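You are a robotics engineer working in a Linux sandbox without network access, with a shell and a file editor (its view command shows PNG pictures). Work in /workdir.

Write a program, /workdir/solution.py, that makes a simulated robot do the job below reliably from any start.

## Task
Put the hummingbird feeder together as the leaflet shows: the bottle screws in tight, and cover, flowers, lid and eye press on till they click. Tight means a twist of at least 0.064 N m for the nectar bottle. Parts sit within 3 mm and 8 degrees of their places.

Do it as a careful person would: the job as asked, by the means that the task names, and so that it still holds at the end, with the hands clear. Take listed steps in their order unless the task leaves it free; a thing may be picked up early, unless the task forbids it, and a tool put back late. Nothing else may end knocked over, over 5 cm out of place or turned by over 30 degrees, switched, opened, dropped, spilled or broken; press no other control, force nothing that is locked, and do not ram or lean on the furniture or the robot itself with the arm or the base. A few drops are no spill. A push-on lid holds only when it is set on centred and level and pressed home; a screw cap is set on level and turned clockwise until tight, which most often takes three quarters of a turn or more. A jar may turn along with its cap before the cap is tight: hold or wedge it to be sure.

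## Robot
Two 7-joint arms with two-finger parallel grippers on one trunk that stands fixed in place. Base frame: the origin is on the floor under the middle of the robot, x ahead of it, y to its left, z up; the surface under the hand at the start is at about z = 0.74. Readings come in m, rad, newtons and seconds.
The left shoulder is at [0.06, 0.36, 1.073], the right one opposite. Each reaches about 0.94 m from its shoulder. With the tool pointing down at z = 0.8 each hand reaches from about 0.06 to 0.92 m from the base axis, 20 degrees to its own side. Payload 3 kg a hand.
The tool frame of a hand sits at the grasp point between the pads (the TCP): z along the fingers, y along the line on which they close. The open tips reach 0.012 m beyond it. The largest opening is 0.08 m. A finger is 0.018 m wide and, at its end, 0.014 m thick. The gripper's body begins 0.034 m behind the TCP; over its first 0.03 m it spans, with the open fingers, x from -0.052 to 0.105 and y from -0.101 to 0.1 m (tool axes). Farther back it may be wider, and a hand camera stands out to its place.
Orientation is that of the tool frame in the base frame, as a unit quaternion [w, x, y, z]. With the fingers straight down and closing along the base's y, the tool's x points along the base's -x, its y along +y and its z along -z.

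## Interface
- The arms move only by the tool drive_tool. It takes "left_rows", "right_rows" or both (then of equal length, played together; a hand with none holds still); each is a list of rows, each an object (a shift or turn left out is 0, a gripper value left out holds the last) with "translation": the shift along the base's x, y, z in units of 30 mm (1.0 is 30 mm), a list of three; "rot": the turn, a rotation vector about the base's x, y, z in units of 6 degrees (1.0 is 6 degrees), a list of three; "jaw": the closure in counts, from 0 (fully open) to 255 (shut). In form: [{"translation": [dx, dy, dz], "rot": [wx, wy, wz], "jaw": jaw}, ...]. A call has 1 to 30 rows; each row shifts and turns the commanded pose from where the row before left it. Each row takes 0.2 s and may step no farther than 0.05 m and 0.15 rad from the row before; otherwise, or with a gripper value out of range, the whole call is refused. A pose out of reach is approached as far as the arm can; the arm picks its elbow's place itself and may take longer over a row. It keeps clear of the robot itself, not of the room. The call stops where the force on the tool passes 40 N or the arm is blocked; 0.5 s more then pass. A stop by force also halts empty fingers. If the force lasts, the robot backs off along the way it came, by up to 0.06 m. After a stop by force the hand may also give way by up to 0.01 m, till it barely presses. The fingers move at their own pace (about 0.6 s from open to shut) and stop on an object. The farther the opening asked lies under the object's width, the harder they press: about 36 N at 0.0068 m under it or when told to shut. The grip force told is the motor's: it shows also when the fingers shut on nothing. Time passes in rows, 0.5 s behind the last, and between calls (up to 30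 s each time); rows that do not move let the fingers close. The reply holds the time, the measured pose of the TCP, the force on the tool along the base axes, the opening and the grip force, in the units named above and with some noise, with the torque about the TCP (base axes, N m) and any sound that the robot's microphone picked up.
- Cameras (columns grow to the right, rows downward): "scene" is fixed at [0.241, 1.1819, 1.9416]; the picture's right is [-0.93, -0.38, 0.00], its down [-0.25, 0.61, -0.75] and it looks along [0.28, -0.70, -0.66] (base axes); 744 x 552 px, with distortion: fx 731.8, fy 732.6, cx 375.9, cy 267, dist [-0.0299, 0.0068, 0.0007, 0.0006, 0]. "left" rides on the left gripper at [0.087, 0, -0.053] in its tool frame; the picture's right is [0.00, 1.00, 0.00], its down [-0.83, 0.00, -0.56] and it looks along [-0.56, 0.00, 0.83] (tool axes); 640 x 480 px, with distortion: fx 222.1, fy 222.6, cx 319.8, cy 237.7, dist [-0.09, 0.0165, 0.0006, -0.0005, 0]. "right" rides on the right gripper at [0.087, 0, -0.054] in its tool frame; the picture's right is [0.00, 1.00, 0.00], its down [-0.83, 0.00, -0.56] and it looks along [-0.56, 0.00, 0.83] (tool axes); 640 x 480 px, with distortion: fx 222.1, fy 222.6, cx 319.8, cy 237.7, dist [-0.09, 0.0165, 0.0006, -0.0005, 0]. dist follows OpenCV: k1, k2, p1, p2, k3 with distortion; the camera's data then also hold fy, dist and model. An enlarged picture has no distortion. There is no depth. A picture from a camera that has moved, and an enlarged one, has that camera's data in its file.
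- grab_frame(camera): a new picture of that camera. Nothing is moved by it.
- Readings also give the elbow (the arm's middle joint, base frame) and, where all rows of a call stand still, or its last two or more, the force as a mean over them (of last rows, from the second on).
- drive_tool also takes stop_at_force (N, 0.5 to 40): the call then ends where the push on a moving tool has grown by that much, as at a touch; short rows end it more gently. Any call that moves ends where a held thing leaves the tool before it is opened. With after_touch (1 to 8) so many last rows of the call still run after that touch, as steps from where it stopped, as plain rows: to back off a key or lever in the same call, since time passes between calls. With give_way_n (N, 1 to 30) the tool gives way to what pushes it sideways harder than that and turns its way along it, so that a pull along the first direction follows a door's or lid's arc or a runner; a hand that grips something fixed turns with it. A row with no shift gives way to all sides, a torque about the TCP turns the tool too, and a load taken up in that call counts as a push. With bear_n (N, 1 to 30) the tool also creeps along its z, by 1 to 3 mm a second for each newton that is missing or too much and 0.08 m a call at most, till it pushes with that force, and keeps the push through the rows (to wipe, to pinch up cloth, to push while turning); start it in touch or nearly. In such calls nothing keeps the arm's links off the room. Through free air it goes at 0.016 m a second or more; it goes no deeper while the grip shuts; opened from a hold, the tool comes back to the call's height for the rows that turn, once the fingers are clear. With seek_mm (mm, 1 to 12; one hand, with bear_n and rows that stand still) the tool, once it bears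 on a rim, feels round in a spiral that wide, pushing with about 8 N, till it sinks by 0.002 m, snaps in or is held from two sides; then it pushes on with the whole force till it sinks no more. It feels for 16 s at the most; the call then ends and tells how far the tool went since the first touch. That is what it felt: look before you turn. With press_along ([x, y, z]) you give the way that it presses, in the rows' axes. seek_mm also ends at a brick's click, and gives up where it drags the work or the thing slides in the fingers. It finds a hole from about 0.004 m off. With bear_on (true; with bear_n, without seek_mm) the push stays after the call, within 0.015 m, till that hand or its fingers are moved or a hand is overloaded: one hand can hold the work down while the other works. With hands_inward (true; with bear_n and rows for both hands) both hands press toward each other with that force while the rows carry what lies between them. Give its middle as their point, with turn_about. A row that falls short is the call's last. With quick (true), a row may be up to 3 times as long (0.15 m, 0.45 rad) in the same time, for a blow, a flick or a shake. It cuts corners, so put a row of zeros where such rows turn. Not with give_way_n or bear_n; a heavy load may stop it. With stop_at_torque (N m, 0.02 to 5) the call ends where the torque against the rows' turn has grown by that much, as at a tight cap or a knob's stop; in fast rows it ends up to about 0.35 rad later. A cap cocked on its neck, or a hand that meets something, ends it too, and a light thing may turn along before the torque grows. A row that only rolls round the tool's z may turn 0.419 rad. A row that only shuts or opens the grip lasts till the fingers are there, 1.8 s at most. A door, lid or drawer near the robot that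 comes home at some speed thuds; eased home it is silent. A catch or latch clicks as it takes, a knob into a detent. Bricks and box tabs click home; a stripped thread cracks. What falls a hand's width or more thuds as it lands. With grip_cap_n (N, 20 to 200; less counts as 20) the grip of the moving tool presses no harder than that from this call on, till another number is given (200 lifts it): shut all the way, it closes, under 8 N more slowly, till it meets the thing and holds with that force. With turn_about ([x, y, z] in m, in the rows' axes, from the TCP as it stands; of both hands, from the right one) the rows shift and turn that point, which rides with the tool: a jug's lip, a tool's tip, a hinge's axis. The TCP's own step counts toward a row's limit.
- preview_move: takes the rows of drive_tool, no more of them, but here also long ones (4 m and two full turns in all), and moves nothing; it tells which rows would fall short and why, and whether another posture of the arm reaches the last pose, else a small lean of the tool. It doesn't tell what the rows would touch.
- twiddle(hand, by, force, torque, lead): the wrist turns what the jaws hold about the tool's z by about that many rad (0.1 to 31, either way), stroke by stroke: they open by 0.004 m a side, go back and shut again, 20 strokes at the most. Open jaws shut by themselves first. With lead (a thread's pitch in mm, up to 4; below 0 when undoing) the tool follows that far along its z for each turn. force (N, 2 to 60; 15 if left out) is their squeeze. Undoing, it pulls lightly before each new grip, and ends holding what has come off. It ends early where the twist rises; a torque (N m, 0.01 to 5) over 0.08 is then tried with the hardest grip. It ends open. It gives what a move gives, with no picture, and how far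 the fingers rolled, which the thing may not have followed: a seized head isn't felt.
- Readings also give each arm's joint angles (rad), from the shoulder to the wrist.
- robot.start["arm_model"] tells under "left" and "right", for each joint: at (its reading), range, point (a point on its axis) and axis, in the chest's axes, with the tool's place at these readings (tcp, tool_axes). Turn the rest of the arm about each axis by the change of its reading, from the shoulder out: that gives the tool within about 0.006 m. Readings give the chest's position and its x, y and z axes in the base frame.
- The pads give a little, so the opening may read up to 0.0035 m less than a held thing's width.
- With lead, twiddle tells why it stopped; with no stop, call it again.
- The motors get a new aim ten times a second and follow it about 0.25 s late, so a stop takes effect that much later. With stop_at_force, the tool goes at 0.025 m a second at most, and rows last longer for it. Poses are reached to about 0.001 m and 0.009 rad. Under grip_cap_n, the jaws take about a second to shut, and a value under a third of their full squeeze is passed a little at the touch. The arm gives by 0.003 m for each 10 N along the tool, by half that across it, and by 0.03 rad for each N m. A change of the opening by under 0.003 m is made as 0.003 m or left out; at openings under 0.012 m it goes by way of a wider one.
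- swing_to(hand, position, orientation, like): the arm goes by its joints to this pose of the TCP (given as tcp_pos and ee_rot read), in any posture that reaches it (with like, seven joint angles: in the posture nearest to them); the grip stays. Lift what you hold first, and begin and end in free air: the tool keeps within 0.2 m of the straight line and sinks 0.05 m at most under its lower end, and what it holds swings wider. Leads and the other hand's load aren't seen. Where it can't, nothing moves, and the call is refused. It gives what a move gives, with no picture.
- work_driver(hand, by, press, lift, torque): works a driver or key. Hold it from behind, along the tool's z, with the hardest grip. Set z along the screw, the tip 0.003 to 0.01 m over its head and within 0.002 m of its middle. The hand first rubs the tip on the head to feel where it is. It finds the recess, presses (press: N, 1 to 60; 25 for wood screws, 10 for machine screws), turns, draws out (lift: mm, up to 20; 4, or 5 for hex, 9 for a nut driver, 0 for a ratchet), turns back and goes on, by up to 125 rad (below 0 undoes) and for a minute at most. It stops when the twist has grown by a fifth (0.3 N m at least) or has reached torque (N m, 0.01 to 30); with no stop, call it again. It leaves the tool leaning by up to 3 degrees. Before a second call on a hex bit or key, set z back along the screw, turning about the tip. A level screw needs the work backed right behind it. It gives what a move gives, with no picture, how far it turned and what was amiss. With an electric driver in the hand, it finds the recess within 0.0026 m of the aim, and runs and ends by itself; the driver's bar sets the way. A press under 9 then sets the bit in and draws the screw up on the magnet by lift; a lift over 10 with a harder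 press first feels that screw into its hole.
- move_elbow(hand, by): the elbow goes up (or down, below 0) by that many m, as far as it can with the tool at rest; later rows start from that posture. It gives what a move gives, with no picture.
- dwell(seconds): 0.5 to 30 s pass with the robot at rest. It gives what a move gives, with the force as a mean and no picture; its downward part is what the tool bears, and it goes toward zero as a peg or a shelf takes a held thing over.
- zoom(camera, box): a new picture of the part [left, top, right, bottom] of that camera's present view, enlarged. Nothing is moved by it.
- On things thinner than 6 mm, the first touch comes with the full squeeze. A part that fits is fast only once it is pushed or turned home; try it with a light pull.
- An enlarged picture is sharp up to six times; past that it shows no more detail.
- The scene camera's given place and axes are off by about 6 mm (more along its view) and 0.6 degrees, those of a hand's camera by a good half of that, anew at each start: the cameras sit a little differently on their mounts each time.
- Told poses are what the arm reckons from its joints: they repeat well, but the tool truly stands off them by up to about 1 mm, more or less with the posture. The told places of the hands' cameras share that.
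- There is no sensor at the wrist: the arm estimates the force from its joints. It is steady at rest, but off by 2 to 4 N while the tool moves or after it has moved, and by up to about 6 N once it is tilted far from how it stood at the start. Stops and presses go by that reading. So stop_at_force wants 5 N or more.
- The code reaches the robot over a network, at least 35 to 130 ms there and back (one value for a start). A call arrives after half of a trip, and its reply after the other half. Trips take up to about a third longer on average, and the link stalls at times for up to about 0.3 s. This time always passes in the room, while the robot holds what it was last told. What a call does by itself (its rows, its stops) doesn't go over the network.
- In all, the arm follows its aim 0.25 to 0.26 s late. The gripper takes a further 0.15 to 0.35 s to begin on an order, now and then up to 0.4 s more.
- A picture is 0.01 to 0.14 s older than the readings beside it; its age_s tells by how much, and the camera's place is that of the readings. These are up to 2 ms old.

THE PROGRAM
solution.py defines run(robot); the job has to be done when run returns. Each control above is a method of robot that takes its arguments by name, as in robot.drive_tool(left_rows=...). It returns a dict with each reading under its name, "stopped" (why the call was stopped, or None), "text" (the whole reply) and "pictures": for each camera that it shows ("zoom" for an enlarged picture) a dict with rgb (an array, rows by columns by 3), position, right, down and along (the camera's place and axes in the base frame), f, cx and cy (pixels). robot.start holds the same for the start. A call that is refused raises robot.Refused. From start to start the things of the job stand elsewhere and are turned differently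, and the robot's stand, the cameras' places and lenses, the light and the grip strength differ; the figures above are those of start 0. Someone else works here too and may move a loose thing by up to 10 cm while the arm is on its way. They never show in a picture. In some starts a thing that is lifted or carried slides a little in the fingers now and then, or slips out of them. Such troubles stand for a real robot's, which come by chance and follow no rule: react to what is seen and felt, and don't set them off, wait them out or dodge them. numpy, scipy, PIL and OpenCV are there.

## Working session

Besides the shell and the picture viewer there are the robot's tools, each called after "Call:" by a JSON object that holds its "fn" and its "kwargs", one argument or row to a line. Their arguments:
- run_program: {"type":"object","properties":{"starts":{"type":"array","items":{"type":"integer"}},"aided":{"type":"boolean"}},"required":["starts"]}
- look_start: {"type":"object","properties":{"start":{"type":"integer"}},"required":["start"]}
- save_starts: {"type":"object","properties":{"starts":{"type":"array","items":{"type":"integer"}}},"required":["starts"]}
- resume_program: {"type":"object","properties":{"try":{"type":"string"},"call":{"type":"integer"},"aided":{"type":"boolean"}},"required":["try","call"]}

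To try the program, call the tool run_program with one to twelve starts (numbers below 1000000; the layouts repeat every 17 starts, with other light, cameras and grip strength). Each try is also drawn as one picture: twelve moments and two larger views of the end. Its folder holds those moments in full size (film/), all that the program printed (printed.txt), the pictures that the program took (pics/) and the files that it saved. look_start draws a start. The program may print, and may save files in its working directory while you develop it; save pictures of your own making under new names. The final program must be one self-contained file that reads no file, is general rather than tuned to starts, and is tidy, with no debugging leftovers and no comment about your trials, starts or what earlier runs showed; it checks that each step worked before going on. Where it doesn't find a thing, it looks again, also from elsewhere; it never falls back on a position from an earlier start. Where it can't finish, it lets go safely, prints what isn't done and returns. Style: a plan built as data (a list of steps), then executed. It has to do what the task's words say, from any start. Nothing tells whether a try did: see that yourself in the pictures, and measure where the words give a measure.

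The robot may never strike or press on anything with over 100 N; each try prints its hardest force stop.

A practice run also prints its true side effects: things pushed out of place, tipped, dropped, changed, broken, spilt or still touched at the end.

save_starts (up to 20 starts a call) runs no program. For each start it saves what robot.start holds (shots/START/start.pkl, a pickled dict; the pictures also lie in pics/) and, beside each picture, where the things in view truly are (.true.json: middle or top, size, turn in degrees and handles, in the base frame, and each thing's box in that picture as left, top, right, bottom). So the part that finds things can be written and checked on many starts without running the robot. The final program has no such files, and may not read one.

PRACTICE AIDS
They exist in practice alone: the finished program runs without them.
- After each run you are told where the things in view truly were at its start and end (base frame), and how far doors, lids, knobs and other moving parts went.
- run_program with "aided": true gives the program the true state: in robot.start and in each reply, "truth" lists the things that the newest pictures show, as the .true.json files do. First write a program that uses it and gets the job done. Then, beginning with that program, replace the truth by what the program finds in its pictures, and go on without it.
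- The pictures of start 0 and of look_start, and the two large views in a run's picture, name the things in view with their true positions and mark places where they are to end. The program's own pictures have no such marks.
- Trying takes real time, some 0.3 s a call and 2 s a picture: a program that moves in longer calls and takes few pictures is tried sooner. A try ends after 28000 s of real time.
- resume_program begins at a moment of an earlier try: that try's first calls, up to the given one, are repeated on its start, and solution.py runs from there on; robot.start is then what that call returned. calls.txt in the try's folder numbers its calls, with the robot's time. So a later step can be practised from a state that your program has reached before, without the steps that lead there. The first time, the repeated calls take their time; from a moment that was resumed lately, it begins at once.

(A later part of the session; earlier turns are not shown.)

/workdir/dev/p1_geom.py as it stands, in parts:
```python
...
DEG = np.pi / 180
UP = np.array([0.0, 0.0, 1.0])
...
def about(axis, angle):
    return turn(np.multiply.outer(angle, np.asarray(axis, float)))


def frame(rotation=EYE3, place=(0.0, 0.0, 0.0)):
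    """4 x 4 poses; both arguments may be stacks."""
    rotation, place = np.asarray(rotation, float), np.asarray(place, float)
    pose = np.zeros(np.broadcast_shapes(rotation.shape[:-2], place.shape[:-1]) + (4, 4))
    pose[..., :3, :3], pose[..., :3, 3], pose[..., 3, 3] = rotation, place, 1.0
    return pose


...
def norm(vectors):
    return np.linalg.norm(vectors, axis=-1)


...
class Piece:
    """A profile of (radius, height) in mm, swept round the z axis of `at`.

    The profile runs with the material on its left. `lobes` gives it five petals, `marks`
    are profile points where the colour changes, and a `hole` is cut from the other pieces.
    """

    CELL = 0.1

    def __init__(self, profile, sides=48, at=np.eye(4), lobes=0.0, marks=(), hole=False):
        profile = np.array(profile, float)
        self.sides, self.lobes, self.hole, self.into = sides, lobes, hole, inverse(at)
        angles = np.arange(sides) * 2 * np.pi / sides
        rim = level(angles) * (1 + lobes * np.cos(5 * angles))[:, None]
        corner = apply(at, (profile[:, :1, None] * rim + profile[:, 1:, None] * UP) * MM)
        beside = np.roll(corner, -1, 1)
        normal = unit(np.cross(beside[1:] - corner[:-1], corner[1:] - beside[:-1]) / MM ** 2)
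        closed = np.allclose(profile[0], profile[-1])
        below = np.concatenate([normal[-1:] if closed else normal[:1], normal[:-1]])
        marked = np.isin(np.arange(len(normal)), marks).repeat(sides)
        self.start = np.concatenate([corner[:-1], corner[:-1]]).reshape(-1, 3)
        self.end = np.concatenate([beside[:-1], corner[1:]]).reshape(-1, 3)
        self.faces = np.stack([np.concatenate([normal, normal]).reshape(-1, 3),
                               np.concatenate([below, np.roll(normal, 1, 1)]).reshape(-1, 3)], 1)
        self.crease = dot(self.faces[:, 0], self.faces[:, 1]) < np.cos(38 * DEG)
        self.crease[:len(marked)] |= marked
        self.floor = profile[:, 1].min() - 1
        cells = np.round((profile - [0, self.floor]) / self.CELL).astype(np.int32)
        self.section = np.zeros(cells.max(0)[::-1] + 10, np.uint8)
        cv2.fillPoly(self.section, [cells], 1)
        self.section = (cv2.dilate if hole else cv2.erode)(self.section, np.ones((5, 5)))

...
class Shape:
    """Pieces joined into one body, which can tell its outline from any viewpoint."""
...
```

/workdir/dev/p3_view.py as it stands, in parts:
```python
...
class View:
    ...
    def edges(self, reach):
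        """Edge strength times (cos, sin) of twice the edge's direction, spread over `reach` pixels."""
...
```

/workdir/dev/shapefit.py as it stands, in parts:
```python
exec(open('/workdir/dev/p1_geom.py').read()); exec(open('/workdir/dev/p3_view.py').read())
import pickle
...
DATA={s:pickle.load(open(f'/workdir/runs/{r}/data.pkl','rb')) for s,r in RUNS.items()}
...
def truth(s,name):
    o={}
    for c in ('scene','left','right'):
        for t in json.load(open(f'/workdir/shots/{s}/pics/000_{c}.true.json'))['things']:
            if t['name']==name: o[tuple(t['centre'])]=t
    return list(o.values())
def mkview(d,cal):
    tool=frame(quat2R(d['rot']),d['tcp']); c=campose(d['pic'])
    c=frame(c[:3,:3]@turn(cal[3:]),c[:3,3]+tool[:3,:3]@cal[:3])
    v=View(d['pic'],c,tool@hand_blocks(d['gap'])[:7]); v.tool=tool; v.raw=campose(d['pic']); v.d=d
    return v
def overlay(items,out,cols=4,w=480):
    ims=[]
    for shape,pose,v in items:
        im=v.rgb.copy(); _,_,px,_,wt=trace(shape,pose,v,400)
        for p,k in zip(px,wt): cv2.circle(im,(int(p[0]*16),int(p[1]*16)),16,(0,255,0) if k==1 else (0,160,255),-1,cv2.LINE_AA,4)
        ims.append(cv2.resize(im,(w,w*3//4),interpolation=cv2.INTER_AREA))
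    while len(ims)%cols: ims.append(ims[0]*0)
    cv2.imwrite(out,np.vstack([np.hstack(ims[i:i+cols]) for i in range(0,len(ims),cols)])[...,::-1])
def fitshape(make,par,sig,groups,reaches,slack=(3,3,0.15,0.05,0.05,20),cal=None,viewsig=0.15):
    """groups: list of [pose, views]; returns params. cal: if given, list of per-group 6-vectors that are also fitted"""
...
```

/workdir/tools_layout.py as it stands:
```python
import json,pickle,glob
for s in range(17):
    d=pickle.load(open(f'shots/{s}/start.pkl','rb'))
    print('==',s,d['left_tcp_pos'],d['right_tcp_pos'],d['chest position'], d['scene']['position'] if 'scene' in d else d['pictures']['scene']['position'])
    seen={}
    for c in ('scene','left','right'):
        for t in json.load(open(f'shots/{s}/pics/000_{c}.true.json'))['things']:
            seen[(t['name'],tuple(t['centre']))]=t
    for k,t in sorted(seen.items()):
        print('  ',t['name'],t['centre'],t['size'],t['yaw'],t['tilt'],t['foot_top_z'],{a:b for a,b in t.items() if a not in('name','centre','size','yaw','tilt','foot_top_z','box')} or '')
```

View /workdir/start0/pics/000_scene.png

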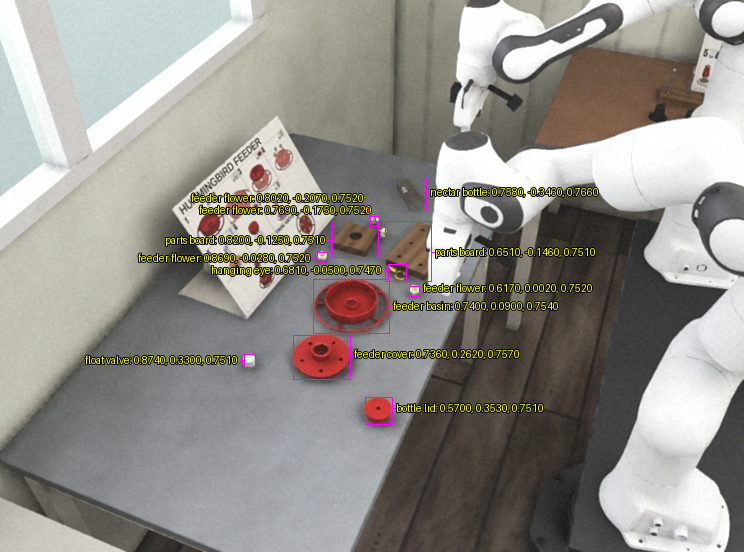

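```bash
cd /workdir; cat dev/e4.py; cat dev/e2.py; python3 tools_layout.py | head -150
```

```text
def run(robot):
    b=B(robot); b.cam('left')
    data=[]
    def snap(tag,h,X,half):
        b.call('dwell',seconds=0.5); r=b.zoom_at(h,X,half); keep(tag,h,r,X)
    def keep(tag,h,r,X=None):
        p=r['pictures']['zoom']
        data.append(dict(tag=tag,hand=h,pic=p,tcp=b.s[h+'_tcp_pos'],rot=b.s[h+'_ee_rot'],gap=b.s[h+'_finger_gap'],X=X,state={k:v for k,v in b.s.items() if k not in('pictures','truth')}))
    T={t['name']:t for t in b.truth}; truth=b.truth
    b.move('right',[0.5,-0.45,1.0],DOWN)
    b.move('left',[0.60,0.6,0.86],DOWN)
    for g in (0.0,0.03,0.08):
        b.grip('left',g); b.call('dwell',seconds=0.5)
        keep('fing','left',b.call('zoom',camera='left',box=[180,240,460,450]))
        if g<0.01: keep('fing','left',b.call('zoom',camera='left',box=[240,290,400,410]))
    c=np.array(T['feeder cover']['centre'])
    b.move('left',[0.62,0.45,0.93],DOWN)
    for yaw,tx,ty,hh in [(0,0,0,.08),(0,0,0,.14),(60,0,0,.08),(110,0,0,.08),(60,0,25,.1),(0,0,25,.1),(-60,0,0,.08),(-120,0,0,.08),(-170,0,0,.1),(-60,25,0,.1),(0,25,0,.1),(0,0,-25,.1),(0,-25,0,.1)]:
        R=rv(np.radians([tx,ty,0]))@rz(yaw)@DOWN
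        b.move('left',c-R@np.array([0.02,0,hh]),R); snap('cover','left',c,0.07)
    b.move('left',[0.62,0.3,0.93],DOWN)
    done=set()
    for t in truth:
        c=np.array(t['centre']); half={'feeder basin':0.1,'float valve':0.02,'bottle lid':0.04,'feeder flower':0.02,'hanging eye':0.035,'nectar bottle':0.07}.get(t['name'])
        if half is None or np.hypot(*(c[:2]-[0.06,0.36]))>0.76 or t['name'] in done: continue
        done.add(t['name'])
        for yaw,off,hh in [(0,0.087,0.07),(0,0,0.07),(40,-0.05,0.045),(90,-0.03,0.06),(0,-0.1,0.05),(-70,-0.06,0.05),(-130,0.0,0.07)]:
            R=rz(yaw)@DOWN
            b.move('left',c-R@np.array([off,0,hh+(0.05 if half>0.06 else 0)]),R); snap(t['name'],'left',c,half)
        b.move('left',[0.62,0.3,0.93],DOWN)
    if abs(T['feeder cover']['centre'][0]-0.632)<0.002:
        R=rv(np.radians([-56,0,0]))@rz(-90)@DOWN
        b.move('left',[0.6,0.25,1.0],rz(-90)@DOWN); b.move('left',[0.6,0.2,1.1],R)
        for yaw in (0,90,180):
            b.move('right',[0.6,-0.2,0.97],rz(yaw*0.5)@DOWN); b.move('right',[0.6,-0.2,0.97],rz(yaw)@DOWN); snap('hand','left',[0.6,-0.2,1.09],0.19)
    pickle.dump(data,open('data.pkl','wb'))
def run(robot):
    b=B(robot); b.cam('left')
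    data=[]
    def snap(tag,h,X,half):
        r=b.zoom_at(h,X,half); keep(tag,h,r)
    def keep(tag,h,r):
        p=r['pictures']['zoom']
        data.append(dict(tag=tag,hand=h,pic=p,tcp=b.s[h+'_tcp_pos'],rot=b.s[h+'_ee_rot'],gap=b.s[h+'_finger_gap'],truth=r['truth']))
    T={t['name']:t for t in b.truth}
    b.move('right',[0.5,-0.45,1.0],DOWN)
    b.move('left',[0.62,0.55,0.86],DOWN)
    for g in (0.0,0.03,0.08):
        b.grip('left',g); b.call('dwell',seconds=0.5)
        keep('fing','left',b.call('zoom',camera='left',box=[180,240,460,450]))
        if g<0.01: keep('fing','left',b.call('zoom',camera='left',box=[240,290,400,410]))
    c=np.array(T['feeder cover']['centre'])
    b.move('left',[0.62,0.45,0.93],DOWN)
    for yaw,tx,ty,hh in [(0,0,0,.08),(0,0,0,.14),(60,0,0,.08),(120,0,0,.08),(150,0,0,.10),(60,0,25,.1),(0,0,25,.1),(-60,0,0,.08),(-120,0,0,.08),(-150,0,0,.12),(-60,25,0,.1),(0,25,0,.1),(0,0,-25,.1),(0,-25,0,.1)]:
        R=rv(np.radians([tx,ty,0]))@rz(yaw)@DOWN
        p=c-R@np.array([0.02,0,hh])
        b.move('left',p,R); b.call('dwell',seconds=0.5)
        snap('cover','left',c,0.07)
    b.move('left',[0.62,0.3,0.93],DOWN)
    for name,half in (('feeder basin',0.1),('float valve',0.025),('bottle lid',0.04)):
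        c=np.array(T[name]['centre'])
        for yaw,off,hh in [(0,0.087,0.1),(0,0,0.07),(70,-0.03,0.06),(-70,0.02,0.1)]:
            R=rz(yaw)@DOWN
            b.move('left',c-R@np.array([off,0,hh]),R); b.call('dwell',seconds=0.5)
            snap(name,'left',c,half)
    for t in b.truth:
        c=np.array(t['centre'])
        if (t['name']=='hanging eye' or t['name']=='feeder flower') and c[1]>-0.08 and c[0]<0.7:
          for yaw,off,hh in [(0,0.087,0.05),(0,0,0.05),(70,-0.03,0.05),(-50,0.0,0.05)]:
            R=rz(yaw)@DOWN
            b.move('left',c-R@np.array([off,0,hh]),R); b.call('dwell',seconds=0.5)
            snap(t['name'],'left',c,0.035)
    c=np.array(T['nectar bottle']['centre'])
    b.move('left',[0.62,0.3,0.93],DOWN)
    for yaw,off,hh in [(0,-0.1,0.12),(0,-0.2,0.1),(60,-0.12,0.12)]:
        R=rz(yaw)@DOWN
        b.move('left',c+[off,0,hh],R); b.call('dwell',seconds=0.5)
        snap('bottle','left',c,0.07)
    pickle.dump(data,open('data.pkl','wb'))
== 0 [0.4802, 0.2018, 1.0303] [0.5873, -0.2801, 1.0596] [-0.0002, 0.0, 1.073] [0.241  1.1819 1.9416]
   bottle lid [0.57, 0.353, 0.751] [0.054, 0.054, 0.023] 38.0 0 [0.74, 0.763] 
   feeder basin [0.74, 0.09, 0.754] [0.175, 0.175, 0.028] -90.0 0 [0.74, 0.768] 
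   feeder cover [0.736, 0.262, 0.757] [0.12, 0.12, 0.034] -174.0 0 [0.74, 0.774] 
   feeder flower [0.546, -0.083, 0.752] [0.024, 0.024, 0.024] 72.0 0 [0.74, 0.764] 
   feeder flower [0.617, 0.002, 0.752] [0.024, 0.024, 0.024] 42.0 0 [0.74, 0.764] 
   feeder flower [0.769, -0.175, 0.752] [0.024, 0.024, 0.024] 87.0 90 [0.735, 0.768] 
   feeder flower [0.802, -0.207, 0.752] [0.024, 0.024, 0.024] 61.0 0 [0.74, 0.764] 
   feeder flower [0.869, -0.028, 0.752] [0.024, 0.024, 0.024] 28.0 0 [0.74, 0.764] 
   float valve [0.874, 0.33, 0.751] [0.023, 0.023, 0.023] -119.0 0 [0.74, 0.763] 
   hanging eye [0.681, -0.05, 0.747] [0.03, 0.015, 0.055] -111.0 100 [0.734, 0.76] 
   nectar bottle [0.758, -0.346, 0.766] [0.052, 0.052, 0.116] -48.0 90 [0.74, 0.792] 
   parts board [0.651, -0.146, 0.751] [0.17, 0.11, 0.022] -100.0 0 [0.74, 0.762] 
   parts board [0.82, -0.125, 0.751] [0.09, 0.09, 0.022] -90.0 0 [0.74, 0.762] 
== 1 [0.6065, 0.2935, 1.0052] [0.4845, -0.2291, 1.0124] [-0.0, 0.0, 1.0729] [ 0.5278 -0.0638  1.7629]
   bottle lid [0.578, 0.093, 0.751] [0.054, 0.054, 0.023] -34.0 0 [0.74, 0.763] 
   feeder basin [0.767, -0.004, 0.754] [0.175, 0.175, 0.028] -89.0 0 [0.74, 0.768] 
   feeder cover [0.774, 0.233, 0.757] [0.12, 0.12, 0.034] -5.0 0 [0.74, 0.774] 
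   feeder flower [0.555, -0.046, 0.752] [0.024, 0.024, 0.024] 129.0 0 [0.74, 0.764] 
   feeder flower [0.626, -0.432, 0.75] [0.024, 0.024, 0.024] 173.0 54 [0.731, 0.768] 
   feeder flower [0.633, -0.025, 0.752] [0.024, 0.024, 0.024] 101.0 0 [0.74, 0.764] 
   feeder flower [0.757, -0.241, 0.752] [0.024, 0.024, 0.024] -13.0 0 [0.74, 0.764] 
   feeder flower [0.828, 0.128, 0.752] [0.024, 0.024, 0.024] 137.0 0 [0.74, 0.764] 
   float valve [0.608, 0.242, 0.751] [0.023, 0.023, 0.023] -70.0 0 [0.74, 0.763] 
   hanging eye [0.859, -0.314, 0.747] [0.03, 0.015, 0.055] -70.0 100 [0.734, 0.759] 
   nectar bottle [0.855, -0.079, 0.766] [0.052, 0.052, 0.116] 100.0 90 [0.732, 0.8] 
   parts board [0.632, -0.278, 0.751] [0.17, 0.11, 0.022] -91.0 0 [0.74, 0.762] 
== 2 [0.5921, 0.2028, 1.055] [0.5794, -0.2956, 1.0152] [0.0002, -0.0, 1.0729] [0.1616 0.9074 1.5828]
   bottle lid [0.674, 0.354, 0.751] [0.054, 0.054, 0.023] 24.0 0 [0.74, 0.763] 
   feeder basin [0.74, -0.01, 0.754] [0.175, 0.175, 0.028] -90.0 0 [0.74, 0.768] 
   feeder cover [0.83, 0.191, 0.757] [0.12, 0.12, 0.034] -83.0 0 [0.74, 0.774] 
   feeder flower [0.552, -0.259, 0.752] [0.024, 0.024, 0.024] -56.0 0 [0.74, 0.764] 
   feeder flower [0.569, -0.356, 0.752] [0.024, 0.024, 0.024] -100.0 0 [0.74, 0.764] 
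   feeder flower [0.704, 0.158, 0.752] [0.024, 0.024, 0.024] 93.0 0 [0.74, 0.764] 
   feeder flower [0.898, -0.065, 0.752] [0.024, 0.024, 0.024] -48.0 0 [0.74, 0.764] 
   feeder flower [0.916, -0.207, 0.752] [0.024, 0.024, 0.024] -75.0 0 [0.74, 0.764] 
   float valve [0.618, 0.049, 0.751] [0.023, 0.023, 0.023] -102.0 0 [0.74, 0.763] 
   hanging eye [0.583, -0.019, 0.747] [0.03, 0.015, 0.055] 47.0 100 [0.734, 0.76] 
   nectar bottle [0.553, -0.164, 0.766] [0.052, 0.052, 0.116] -101.0 90 [0.74, 0.792] 
   parts board [0.67, -0.255, 0.751] [0.17, 0.11, 0.022] -90.0 0 [0.74, 0.762] 
   parts board [0.82, -0.225, 0.751] [0.09, 0.09, 0.022] -90.0 0 [0.74, 0.762] 
== 3 [0.5639, 0.1979, 1.0597] [0.6357, -0.2788, 1.0027] [-0.0001, -0.0001, 1.073] [0.5476 0.7538 1.3796]
   bottle lid [0.579, 0.106, 0.751] [0.054, 0.054, 0.023] -142.0 0 [0.74, 0.763] 
   feeder basin [0.772, 0.007, 0.754] [0.175, 0.175, 0.028] -66.0 0 [0.74, 0.768] 
   feeder cover [0.799, 0.26, 0.757] [0.12, 0.12, 0.034] 134.0 0 [0.74, 0.774] 
   feeder flower [0.559, -0.018, 0.752] [0.024, 0.024, 0.024] 155.0 0 [0.74, 0.764] 
   feeder flower [0.56, -0.1, 0.752] [0.024, 0.024, 0.024] 129.0 0 [0.74, 0.764] 
   feeder flower [0.592, -0.3, 0.752] [0.024, 0.024, 0.024] -144.0 0 [0.74, 0.764] 
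   feeder flower [0.635, -0.163, 0.752] [0.024, 0.024, 0.024] 179.0 0 [0.74, 0.764] 
   feeder flower [0.757, -0.416, 0.752] [0.024, 0.024, 0.024] 38.0 0 [0.74, 0.764] 
   float valve [0.646, 0.228, 0.751] [0.023, 0.023, 0.023] -15.0 0 [0.74, 0.763] 
   hanging eye [0.596, -0.226, 0.747] [0.03, 0.015, 0.055] 98.0 99 [0.733, 0.761] 
   nectar bottle [0.909, -0.24, 0.766] [0.052, 0.052, 0.116] 65.0 90 [0.74, 0.792] 
   parts board [0.693, -0.279, 0.751] [0.17, 0.11, 0.022] -93.0 0 [0.74, 0.762] 
   parts board [0.82, -0.225, 0.751] [0.09, 0.09, 0.022] -90.0 0 [0.74, 0.762] 
== 4 [0.572, 0.3791, 1.0606] [0.6656, -0.1704, 1.0052] [0.0001, 0.0001, 1.0731] [0.292  1.0488 1.6556]
   bottle lid [0.558, 0.285, 0.751] [0.054, 0.054, 0.023] 91.0 0 [0.74, 0.763] 
   feeder basin [0.699, 0.156, 0.754] [0.175, 0.175, 0.028] -94.0 0 [0.74, 0.768] 
   feeder cover [0.768, 0.411, 0.757] [0.12, 0.12, 0.034] 99.0 0 [0.74, 0.774] 
   feeder flower [0.57, -0.097, 0.752] [0.024, 0.024, 0.024] 90.0 0 [0.74, 0.764] 
   feeder flower [0.584, -0.212, 0.752] [0.024, 0.024, 0.024] -128.0 0 [0.74, 0.764] 
   feeder flower [0.637, 0.025, 0.752] [0.024, 0.024, 0.024] 7.0 0 [0.74, 0.764] 
   feeder flower [0.824, 0.042, 0.752] [0.024, 0.024, 0.024] -161.0 0 [0.74, 0.764] 
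   feeder flower [0.825, -0.235, 0.752] [0.024, 0.024, 0.024] -44.0 0 [0.74, 0.764] 
   float valve [0.614, 0.415, 0.751] [0.023, 0.023, 0.023] 0.0 0 [0.74, 0.763] 
   hanging eye [0.542, -0.033, 0.747] [0.03, 0.015, 0.055] 28.0 100 [0.734, 0.76] 
   nectar bottle [0.876, 0.14, 0.766] [0.052, 0.052, 0.116] 97.0 90 [0.74, 0.792] 
   parts board [0.67, -0.105, 0.751] [0.17, 0.11, 0.022] -90.0 0 [0.74, 0.762] 
   parts board [0.82, -0.075, 0.751] [0.09, 0.09, 0.022] -90.0 0 [0.74, 0.762] 
== 5 [0.4852, 0.2409, 1.0842] [0.5602, -0.1932, 1.0048] [0.0, -0.0001, 1.0728] [0.496  0.1583 1.8435]
   bottle lid [0.635, 0.375, 0.751] [0.054, 0.054, 0.023] -61.0 0 [0.74, 0.763] 
   feeder basin [0.785, 0.071, 0.754] [0.175, 0.175, 0.028] -114.0 0 [0.74, 0.768] 
   feeder cover [0.795, 0.383, 0.757] [0.12, 0.12, 0.034] 92.0 0 [0.74, 0.774] 
   feeder flower [0.515, -0.252, 0.752] [0.024, 0.024, 0.024] -118.0 180 [0.74, 0.764] 
   feeder flower [0.554, 0.067, 0.752] [0.024, 0.024, 0.024] 32.0 0 [0.74, 0.764] 
   feeder flower [0.566, -0.003, 0.752] [0.024, 0.024, 0.024] 153.0 0 [0.74, 0.764] 
   feeder flower [0.579, 0.237, 0.752] [0.024, 0.024, 0.024] 40.0 0 [0.74, 0.764] 
   feeder flower [0.614, 0.037, 0.752] [0.024, 0.024, 0.024] 120.0 0 [0.74, 0.764] 
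   float valve [0.891, 0.3, 0.751] [0.023, 0.023, 0.023] 109.0 0 [0.74, 0.763] 
   hanging eye [0.7, -0.286, 0.747] [0.03, 0.015, 0.055] -86.0 102 [0.734, 0.761] 
   nectar bottle [0.76, -0.314, 0.765] [0.052, 0.052, 0.116] -117.0 90 [0.733, 0.797] 
   parts board [0.635, -0.172, 0.751] [0.17, 0.11, 0.022] -92.0 0 [0.74, 0.762] 
   parts board [0.82, -0.125, 0.751] [0.09, 0.09, 0.022] -90.0 0 [0.74, 0.762] 
== 6 [0.4633, 0.285, 1.0296] [0.5544, -0.1396, 1.0674] [0.0, -0.0001, 1.0731] [0.6075 0.7195 1.4964]
   bottle lid [0.716, 0.359, 0.751] [0.054, 0.054, 0.023] 120.0 0 [0.74, 0.763] 
   feeder basin [0.825, 0.103, 0.754] [0.175, 0.175, 0.028] 94.0 0 [0.74, 0.768] 
   feeder cover [0.844, 0.309, 0.757] [0.12, 0.12, 0.034] -178.0 0 [0.74, 0.774] 
   feeder flower [0.578, -0.13, 0.752] [0.024, 0.024, 0.024] 106.0 0 [0.74, 0.764] 
   feeder flower [0.591, 0.098, 0.752] [0.024, 0.024, 0.024] 170.0 0 [0.74, 0.764] 
   feeder flower [0.631, 0.035, 0.752] [0.024, 0.024, 0.024] -147.0 0 [0.74, 0.764] 
   feeder flower [0.646, -0.291, 0.752] [0.024, 0.024, 0.024] -21.0 0 [0.74, 0.764] 
   feeder flower [0.68, -0.005, 0.752] [0.024, 0.024, 0.024] -5.0 0 [0.74, 0.764] 
   float valve [0.549, 0.096, 0.751] [0.023, 0.023, 0.023] -175.0 0 [0.74, 0.763] 
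   hanging eye [0.6, -0.025, 0.747] [0.03, 0.015, 0.055] 131.0 100 [0.735, 0.759] 
   nectar bottle [0.817, -0.27, 0.766] [0.052, 0.052, 0.116] -5.0 90 [0.74, 0.792] 
   parts board [0.67, -0.155, 0.751] [0.17, 0.11, 0.022] -90.0 0 [0.74, 0.762] 
   parts board [0.82, -0.125, 0.751] [0.09, 0.09, 0.022] -90.0 0 [0.74, 0.762] 
== 7 [0.5624, 0.4087, 1.0655] [0.5037, -0.1387, 1.0373] [0.0001, -0.0001, 1.0729] [0.0519 0.6212 1.4057]
   bottle lid [0.593, 0.479, 0.751] [0.054, 0.054, 0.023] -23.0 0 [0.74, 0.763] 
   feeder basin [0.728, 0.246, 0.754] [0.175, 0.175, 0.028] -2.0 0 [0.74, 0.768] 
   feeder cover [0.784, 0.429, 0.757] [0.12, 0.12, 0.034] 17.0 0 [0.74, 0.774] 
   feeder flower [0.562, 0.032, 0.752] [0.024, 0.024, 0.024] -52.0 0 [0.74, 0.764] 
   feeder flower [0.579, -0.141, 0.752] [0.024, 0.024, 0.024] 21.0 0 [0.74, 0.764] 
   feeder flower [0.586, 0.141, 0.752] [0.024, 0.024, 0.024] 122.0 0 [0.74, 0.764] 
   feeder flower [0.657, -0.219, 0.75] [0.024, 0.024, 0.024] 70.0 54 [0.731, 0.768] 
   feeder flower [0.744, -0.047, 0.752] [0.024, 0.024, 0.024] -149.0 0 [0.74, 0.764] 
   float valve [0.636, 0.103, 0.751] [0.023, 0.023, 0.023] 18.0 0 [0.74, 0.763] 
   hanging eye [0.83, 0.067, 0.747] [0.03, 0.015, 0.055] 109.0 100 [0.734, 0.76] 
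   nectar bottle [0.802, -0.105, 0.766] [0.052, 0.052, 0.116] 0.0 90 [0.74, 0.792] 
   parts board [0.67, -0.055, 0.751] [0.17, 0.11, 0.022] -90.0 0 [0.74, 0.762] 
   parts board [0.82, -0.025, 0.751] [0.09, 0.09, 0.022] -90.0 0 [0.74, 0.762] 
== 8 [0.4921, 0.1704, 1.0344] [0.5558, -0.2817, 1.0712] [-0.0, -0.0002, 1.0729] [0.5829 0.4484 1.6763]
   bottle lid [0.627, 0.196, 0.751] [0.054, 0.054, 0.023] -100.0 0 [0.74, 0.763] 
   feeder basin [0.818, -0.004, 0.754] [0.175, 0.175, 0.028] -145.0 0 [0.74, 0.768] 
   feeder cover [0.827, 0.22, 0.757] [0.12, 0.12, 0.034] -168.0 0 [0.74, 0.774] 
   feeder flower [0.562, -0.275, 0.752] [0.024, 0.024, 0.024] -64.0 0 [0.74, 0.764] 
   feeder flower [0.671, -0.433, 0.752] [0.024, 0.024, 0.024] 105.0 0 [0.74, 0.764] 
   feeder flower [0.771, -0.287, 0.752] [0.024, 0.024, 0.024] -173.0 180 [0.74, 0.764] 
   feeder flower [0.786, -0.37, 0.752] [0.024, 0.024, 0.024] 168.0 0 [0.74, 0.764] 
   feeder flower [0.795, -0.439, 0.752] [0.024, 0.024, 0.024] 24.0 0 [0.74, 0.764] 
   float valve [0.584, -0.015, 0.751] [0.023, 0.023, 0.023] -136.0 0 [0.74, 0.763] 
   hanging eye [0.812, -0.316, 0.747] [0.03, 0.015, 0.055] 81.0 100 [0.734, 0.76] 
   nectar bottle [0.533, -0.116, 0.766] [0.052, 0.052, 0.116] -103.0 90 [0.74, 0.792] 
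   parts board [0.685, -0.236, 0.751] [0.17, 0.11, 0.022] -97.0 0 [0.74, 0.762] 
   parts board [0.82, -0.225, 0.751] [0.09, 0.09, 0.022] -90.0 0 [0.74, 0.762] 
== 9 [0.5954, 0.3525, 1.0263] [0.5558, -0.2426, 1.0699] [-0.0, -0.0, 1.0728] [0.3727 0.7635 1.3956]
   bottle lid [0.666, 0.296, 0.751] [0.054, 0.054, 0.023] -96.0 0 [0.74, 0.763] 
   feeder basin [0.833, 0.069, 0.754] [0.175, 0.175, 0.028] 163.0 0 [0.74, 0.768] 
   feeder cover [0.846, 0.3, 0.757] [0.12, 0.12, 0.034] 144.0 0 [0.74, 0.774] 
   feeder flower [0.553, -0.103, 0.752] [0.024, 0.024, 0.024] -27.0 0 [0.74, 0.764] 
   feeder flower [0.569, 0.116, 0.752] [0.024, 0.024, 0.024] 148.0 0 [0.74, 0.764] 
   feeder flower [0.638, 0.229, 0.752] [0.024, 0.024, 0.024] -114.0 0 [0.74, 0.764] 
   feeder flower [0.652, 0.115, 0.752] [0.024, 0.024, 0.024] -106.0 0 [0.74, 0.764] 
   feeder flower [0.755, -0.254, 0.752] [0.024, 0.024, 0.024] 44.0 0 [0.74, 0.764] 
   float valve [0.667, 0.04, 0.751] [0.023, 0.023, 0.023] 99.0 0 [0.74, 0.763] 
   hanging eye [0.572, -0.231, 0.747] [0.03, 0.015, 0.055] 42.0 100 [0.735, 0.759] 
   nectar bottle [0.563, -0.003, 0.766] [0.052, 0.052, 0.116] 12.0 90 [0.74, 0.792] 
   parts board [0.67, -0.155, 0.751] [0.17, 0.11, 0.022] -90.0 0 [0.74, 0.762] 
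   parts board [0.82, -0.125, 0.751] [0.09, 0.09, 0.022] -90.0 0 [0.74, 0.762] 
== 10 [0.4857, 0.1719, 1.0437] [0.6031, -0.2611, 1.0198] [-0.0002, -0.0, 1.0728] [0.4914 0.5981 1.5871]
   bottle lid [0.562, -0.044, 0.751] [0.054, 0.054, 0.023] -120.0 0 [0.74, 0.763] 
   feeder basin [0.74, 0.058, 0.754] [0.175, 0.175, 0.028] -116.0 0 [0.74, 0.768] 
   feeder cover [0.796, 0.295, 0.757] [0.12, 0.12, 0.034] 72.0 0 [0.74, 0.774] 
   feeder flower [0.55, -0.331, 0.752] [0.024, 0.024, 0.024] 13.0 0 [0.74, 0.764] 
   feeder flower [0.563, -0.219, 0.752] [0.024, 0.024, 0.024] 167.0 0 [0.74, 0.764] 
   feeder flower [0.565, 0.1, 0.752] [0.024, 0.024, 0.024] 112.0 0 [0.74, 0.764] 
   feeder flower [0.608, -0.405, 0.752] [0.024, 0.024, 0.024] 175.0 0 [0.74, 0.764] 
   feeder flower [0.73, -0.376, 0.752] [0.024, 0.024, 0.024] -101.0 0 [0.74, 0.764] 
   float valve [0.618, 0.228, 0.751] [0.023, 0.023, 0.023] -26.0 0 [0.74, 0.763] 
   hanging eye [0.609, -0.137, 0.747] [0.03, 0.015, 0.055] -8.0 100 [0.734, 0.76] Exception ignored on flushing sys.stdout:
BrokenPipeError: [Errno 32] Broken pipe
```

```bash
cd /workdir/dev; cat > /tmp/v.py <<'E'
exec(open('/workdir/dev/shapefit.py').read())
import sys
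tag=sys.argv[1]; ss=[int(a) for a in sys.argv[2].split(',')]; ks=[int(a) for a in sys.argv[3].split(',')]
ims=[]
for s in ss:
    D=[d for d in DATA[s] if d['tag']==tag]
    print(s,len(D))
    for k in ks:
        if k<len(D): ims.append(cv2.resize(D[k]['pic']['rgb'],(400,300),interpolation=cv2.INTER_AREA))
while len(ims)%4: ims.append(ims[0]*0)
cv2.imwrite('/tmp/a.png',np.vstack([np.hstack(ims[i:i+4]) for i in range(0,len(ims),4)])[...,::-1])
E
python3 /tmp/v.py 'feeder flower' 12,15,9 0,2,3,4
```

```text
12 7
15 7
9 7
```

View /tmp/a.png

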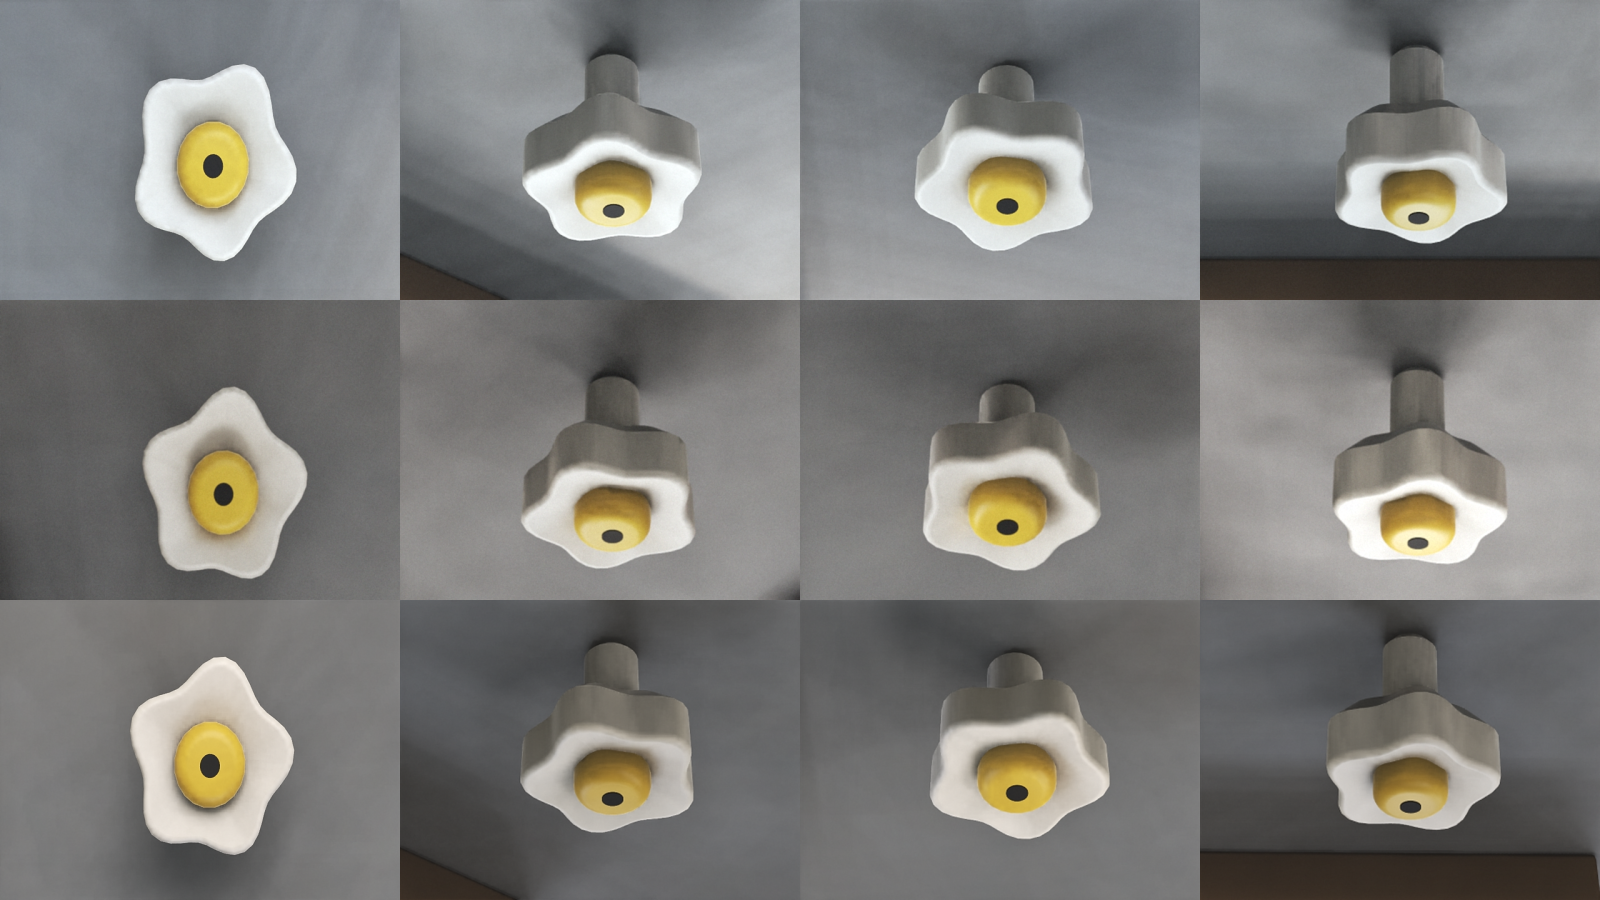

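```bash
cd /workdir/dev; python3 - <<'E'
s=open('p1_geom.py').read()
s=s.replace("""        self.crease[:len(marked)] |= marked
""","""        self.crease[:len(marked)] |= marked
        if hole:
            self.start, self.end, self.faces, self.crease = (
                edges[:len(marked)][marked] for edges in (self.start, self.end, self.faces, self.crease))
""").replace("""    are profile points where the colour changes, and a `hole` is cut from the other pieces.""","""    are profile points that always show as a ring; a `hole` is cut from the pieces before it
    and shows only its marks.""")
open('p1_geom.py','w').write(s)
E
cat > m5.py <<'E'
exec(open('shapefit.py').read())
CAL=pickle.load(open('cal.pkl','rb'))
def groups_for(name,starts=(12,15,9),z=0.74):
    G=[]
    for s in starts:
        D=[d for d in DATA[s] if d['tag']==name]
        if not D: continue
        X=D[0].get('X'); T=truth(s,name)
        t=min(T,key=lambda t:norm(np.array(t['centre'])-X)) if X is not None else T[0]
        print(s,t['centre'],t['yaw'],t['tilt'])
        G.append([frame(about(UP,t['yaw']*DEG),t['centre'][:2]+[z]),[mkview(d,CAL[s]) for d in D]])
    return G
def flower(p):
    g=lambda s:[p[k] for k in s.split()]
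    rs,zs,rd,z0,z1,R,lob,ry,H,cy,rk=g('rs zs rd z0 z1 R lob ry H cy rk')
    return Shape([Piece([(0,0),(rs-p['c0'],0),(rs,p['c0']),(rs,zs),(rd,zs),(rd,z0+0.3),(0,z0+0.3)],24),
      Piece([(0,z0),(R,z0),(R,z1-p['ch']),(R-p['ch'],z1),(0,z1)],60,lobes=lob/100),
      Piece([(0,z1),(ry,z1),(ry,H-cy),(ry-cy*0.3,H-cy*0.3),(ry-cy,H),(rk,H),(0,H)],24,marks=(5,))],1.0)
if __name__=='__main__':
    par=dict(rs=3.9,zs=13,rd=9.5,z0=14,z1=21,R=11,lob=9,ry=4.6,H=24,cy=1.2,rk=1.3,c0=0.3,ch=0.4)
    G=groups_for('feeder flower')
    fitshape(flower,par,{'*':0.01},G,[2,1.5,1,1],slack=(3,3,1,0.05,0.05,20))
    par=fitshape(flower,par,{'*':0.7,'lob':3,'H':0.05},G,[0.8,0.6,0.5,0.4,0.3,0.3,0.2],slack=(3,3,1,0.05,0.05,20),viewsig=0.2)
    overlay([(flower(par),g[0],g[1][k]) for g in G[:2] for k in (0,2,3,4)],'/tmp/a.png',w=400)
E
python3 m5.py
```

```text
12 [0.605, -0.041, 0.752] 27.0 0
15 [0.611, -0.029, 0.752] 47.0 0
9 [0.553, -0.103, 0.752] -27.0 0
median miss px 2.52 view shifts rms mm 0.12
{'rs': 3.9, 'zs': 13.0, 'rd': 9.5, 'z0': 14.0, 'z1': 21.0, 'R': 11.06, 'lob': 9.0, 'ry': 4.61, 'H': 23.99, 'cy': 1.2, 'rk': 1.3, 'c0': 0.3, 'ch': 0.38}
  pose [605.85 -40.66 740.75] tilt 0.0 yaw 8.7
  pose [611.86 -28.32 741.23] tilt 0.0 yaw 29.7
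  pose [ 553.49 -104.74  741.29] tilt 0.0 yaw -45.5
median miss px 0.52 view shifts rms mm 0.17
{'rs': 4.03, 'zs': 13.14, 'rd': 9.12, 'z0': 14.83, 'z1': 21.1, 'R': 11.26, 'lob': 10.99, 'ry': 5.23, 'H': 23.98, 'cy': 2.08, 'rk': 1.46, 'c0': 1.05, 'ch': 0.02}
  pose [605.91 -40.66 740.06] tilt 0.1 yaw 8.6
  pose [611.91 -28.33 740.53] tilt 0.1 yaw 29.7
  pose [ 553.56 -104.74  740.61] tilt 0.1 yaw -45.6
```

View /tmp/a.png

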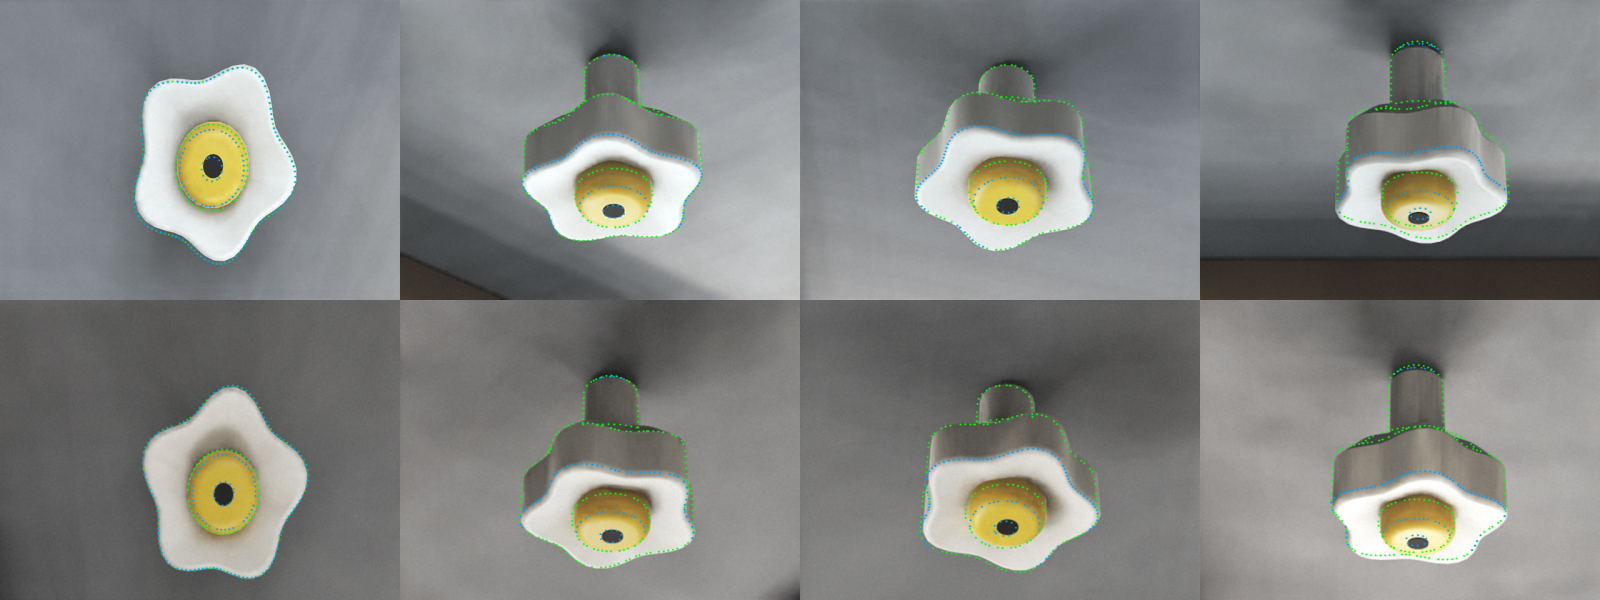

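```bash
cd /workdir/dev; cat > /tmp/v.py <<'E'
exec(open('/workdir/dev/shapefit.py').read())
import sys
ims=[]
for a in sys.argv[1:]:
    tag,s,ks=a.split(':')
    D=[d for d in DATA[int(s)] if tag in d['tag']]
    print(a,len(D))
    for k in map(int,ks.split(',')):
        if k<len(D): ims.append(cv2.resize(D[k]['pic']['rgb'],(400,300),interpolation=cv2.INTER_AREA))
while len(ims)%4: ims.append(ims[0]*0)
cv2.imwrite('/tmp/a.png',np.vstack([np.hstack(ims[i:i+4]) for i in range(0,len(ims),4)])[...,::-1])
E
python3 /tmp/v.py valve:15:0,4 lid:15:0,4 eye:12:0,2,3,4 eye:15:0,4 eye:4:0,1 basin:12:0,2 basin:15:0,4 bottle:15:0,1 bottle:4:0,1
```

```text
valve:15:0,4 7
lid:15:0,4 0
eye:12:0,2,3,4 0
eye:15:0,4 0
eye:4:0,1 4
basin:12:0,2 0
basin:15:0,4 7
bottle:15:0,1 0
bottle:4:0,1 7
```

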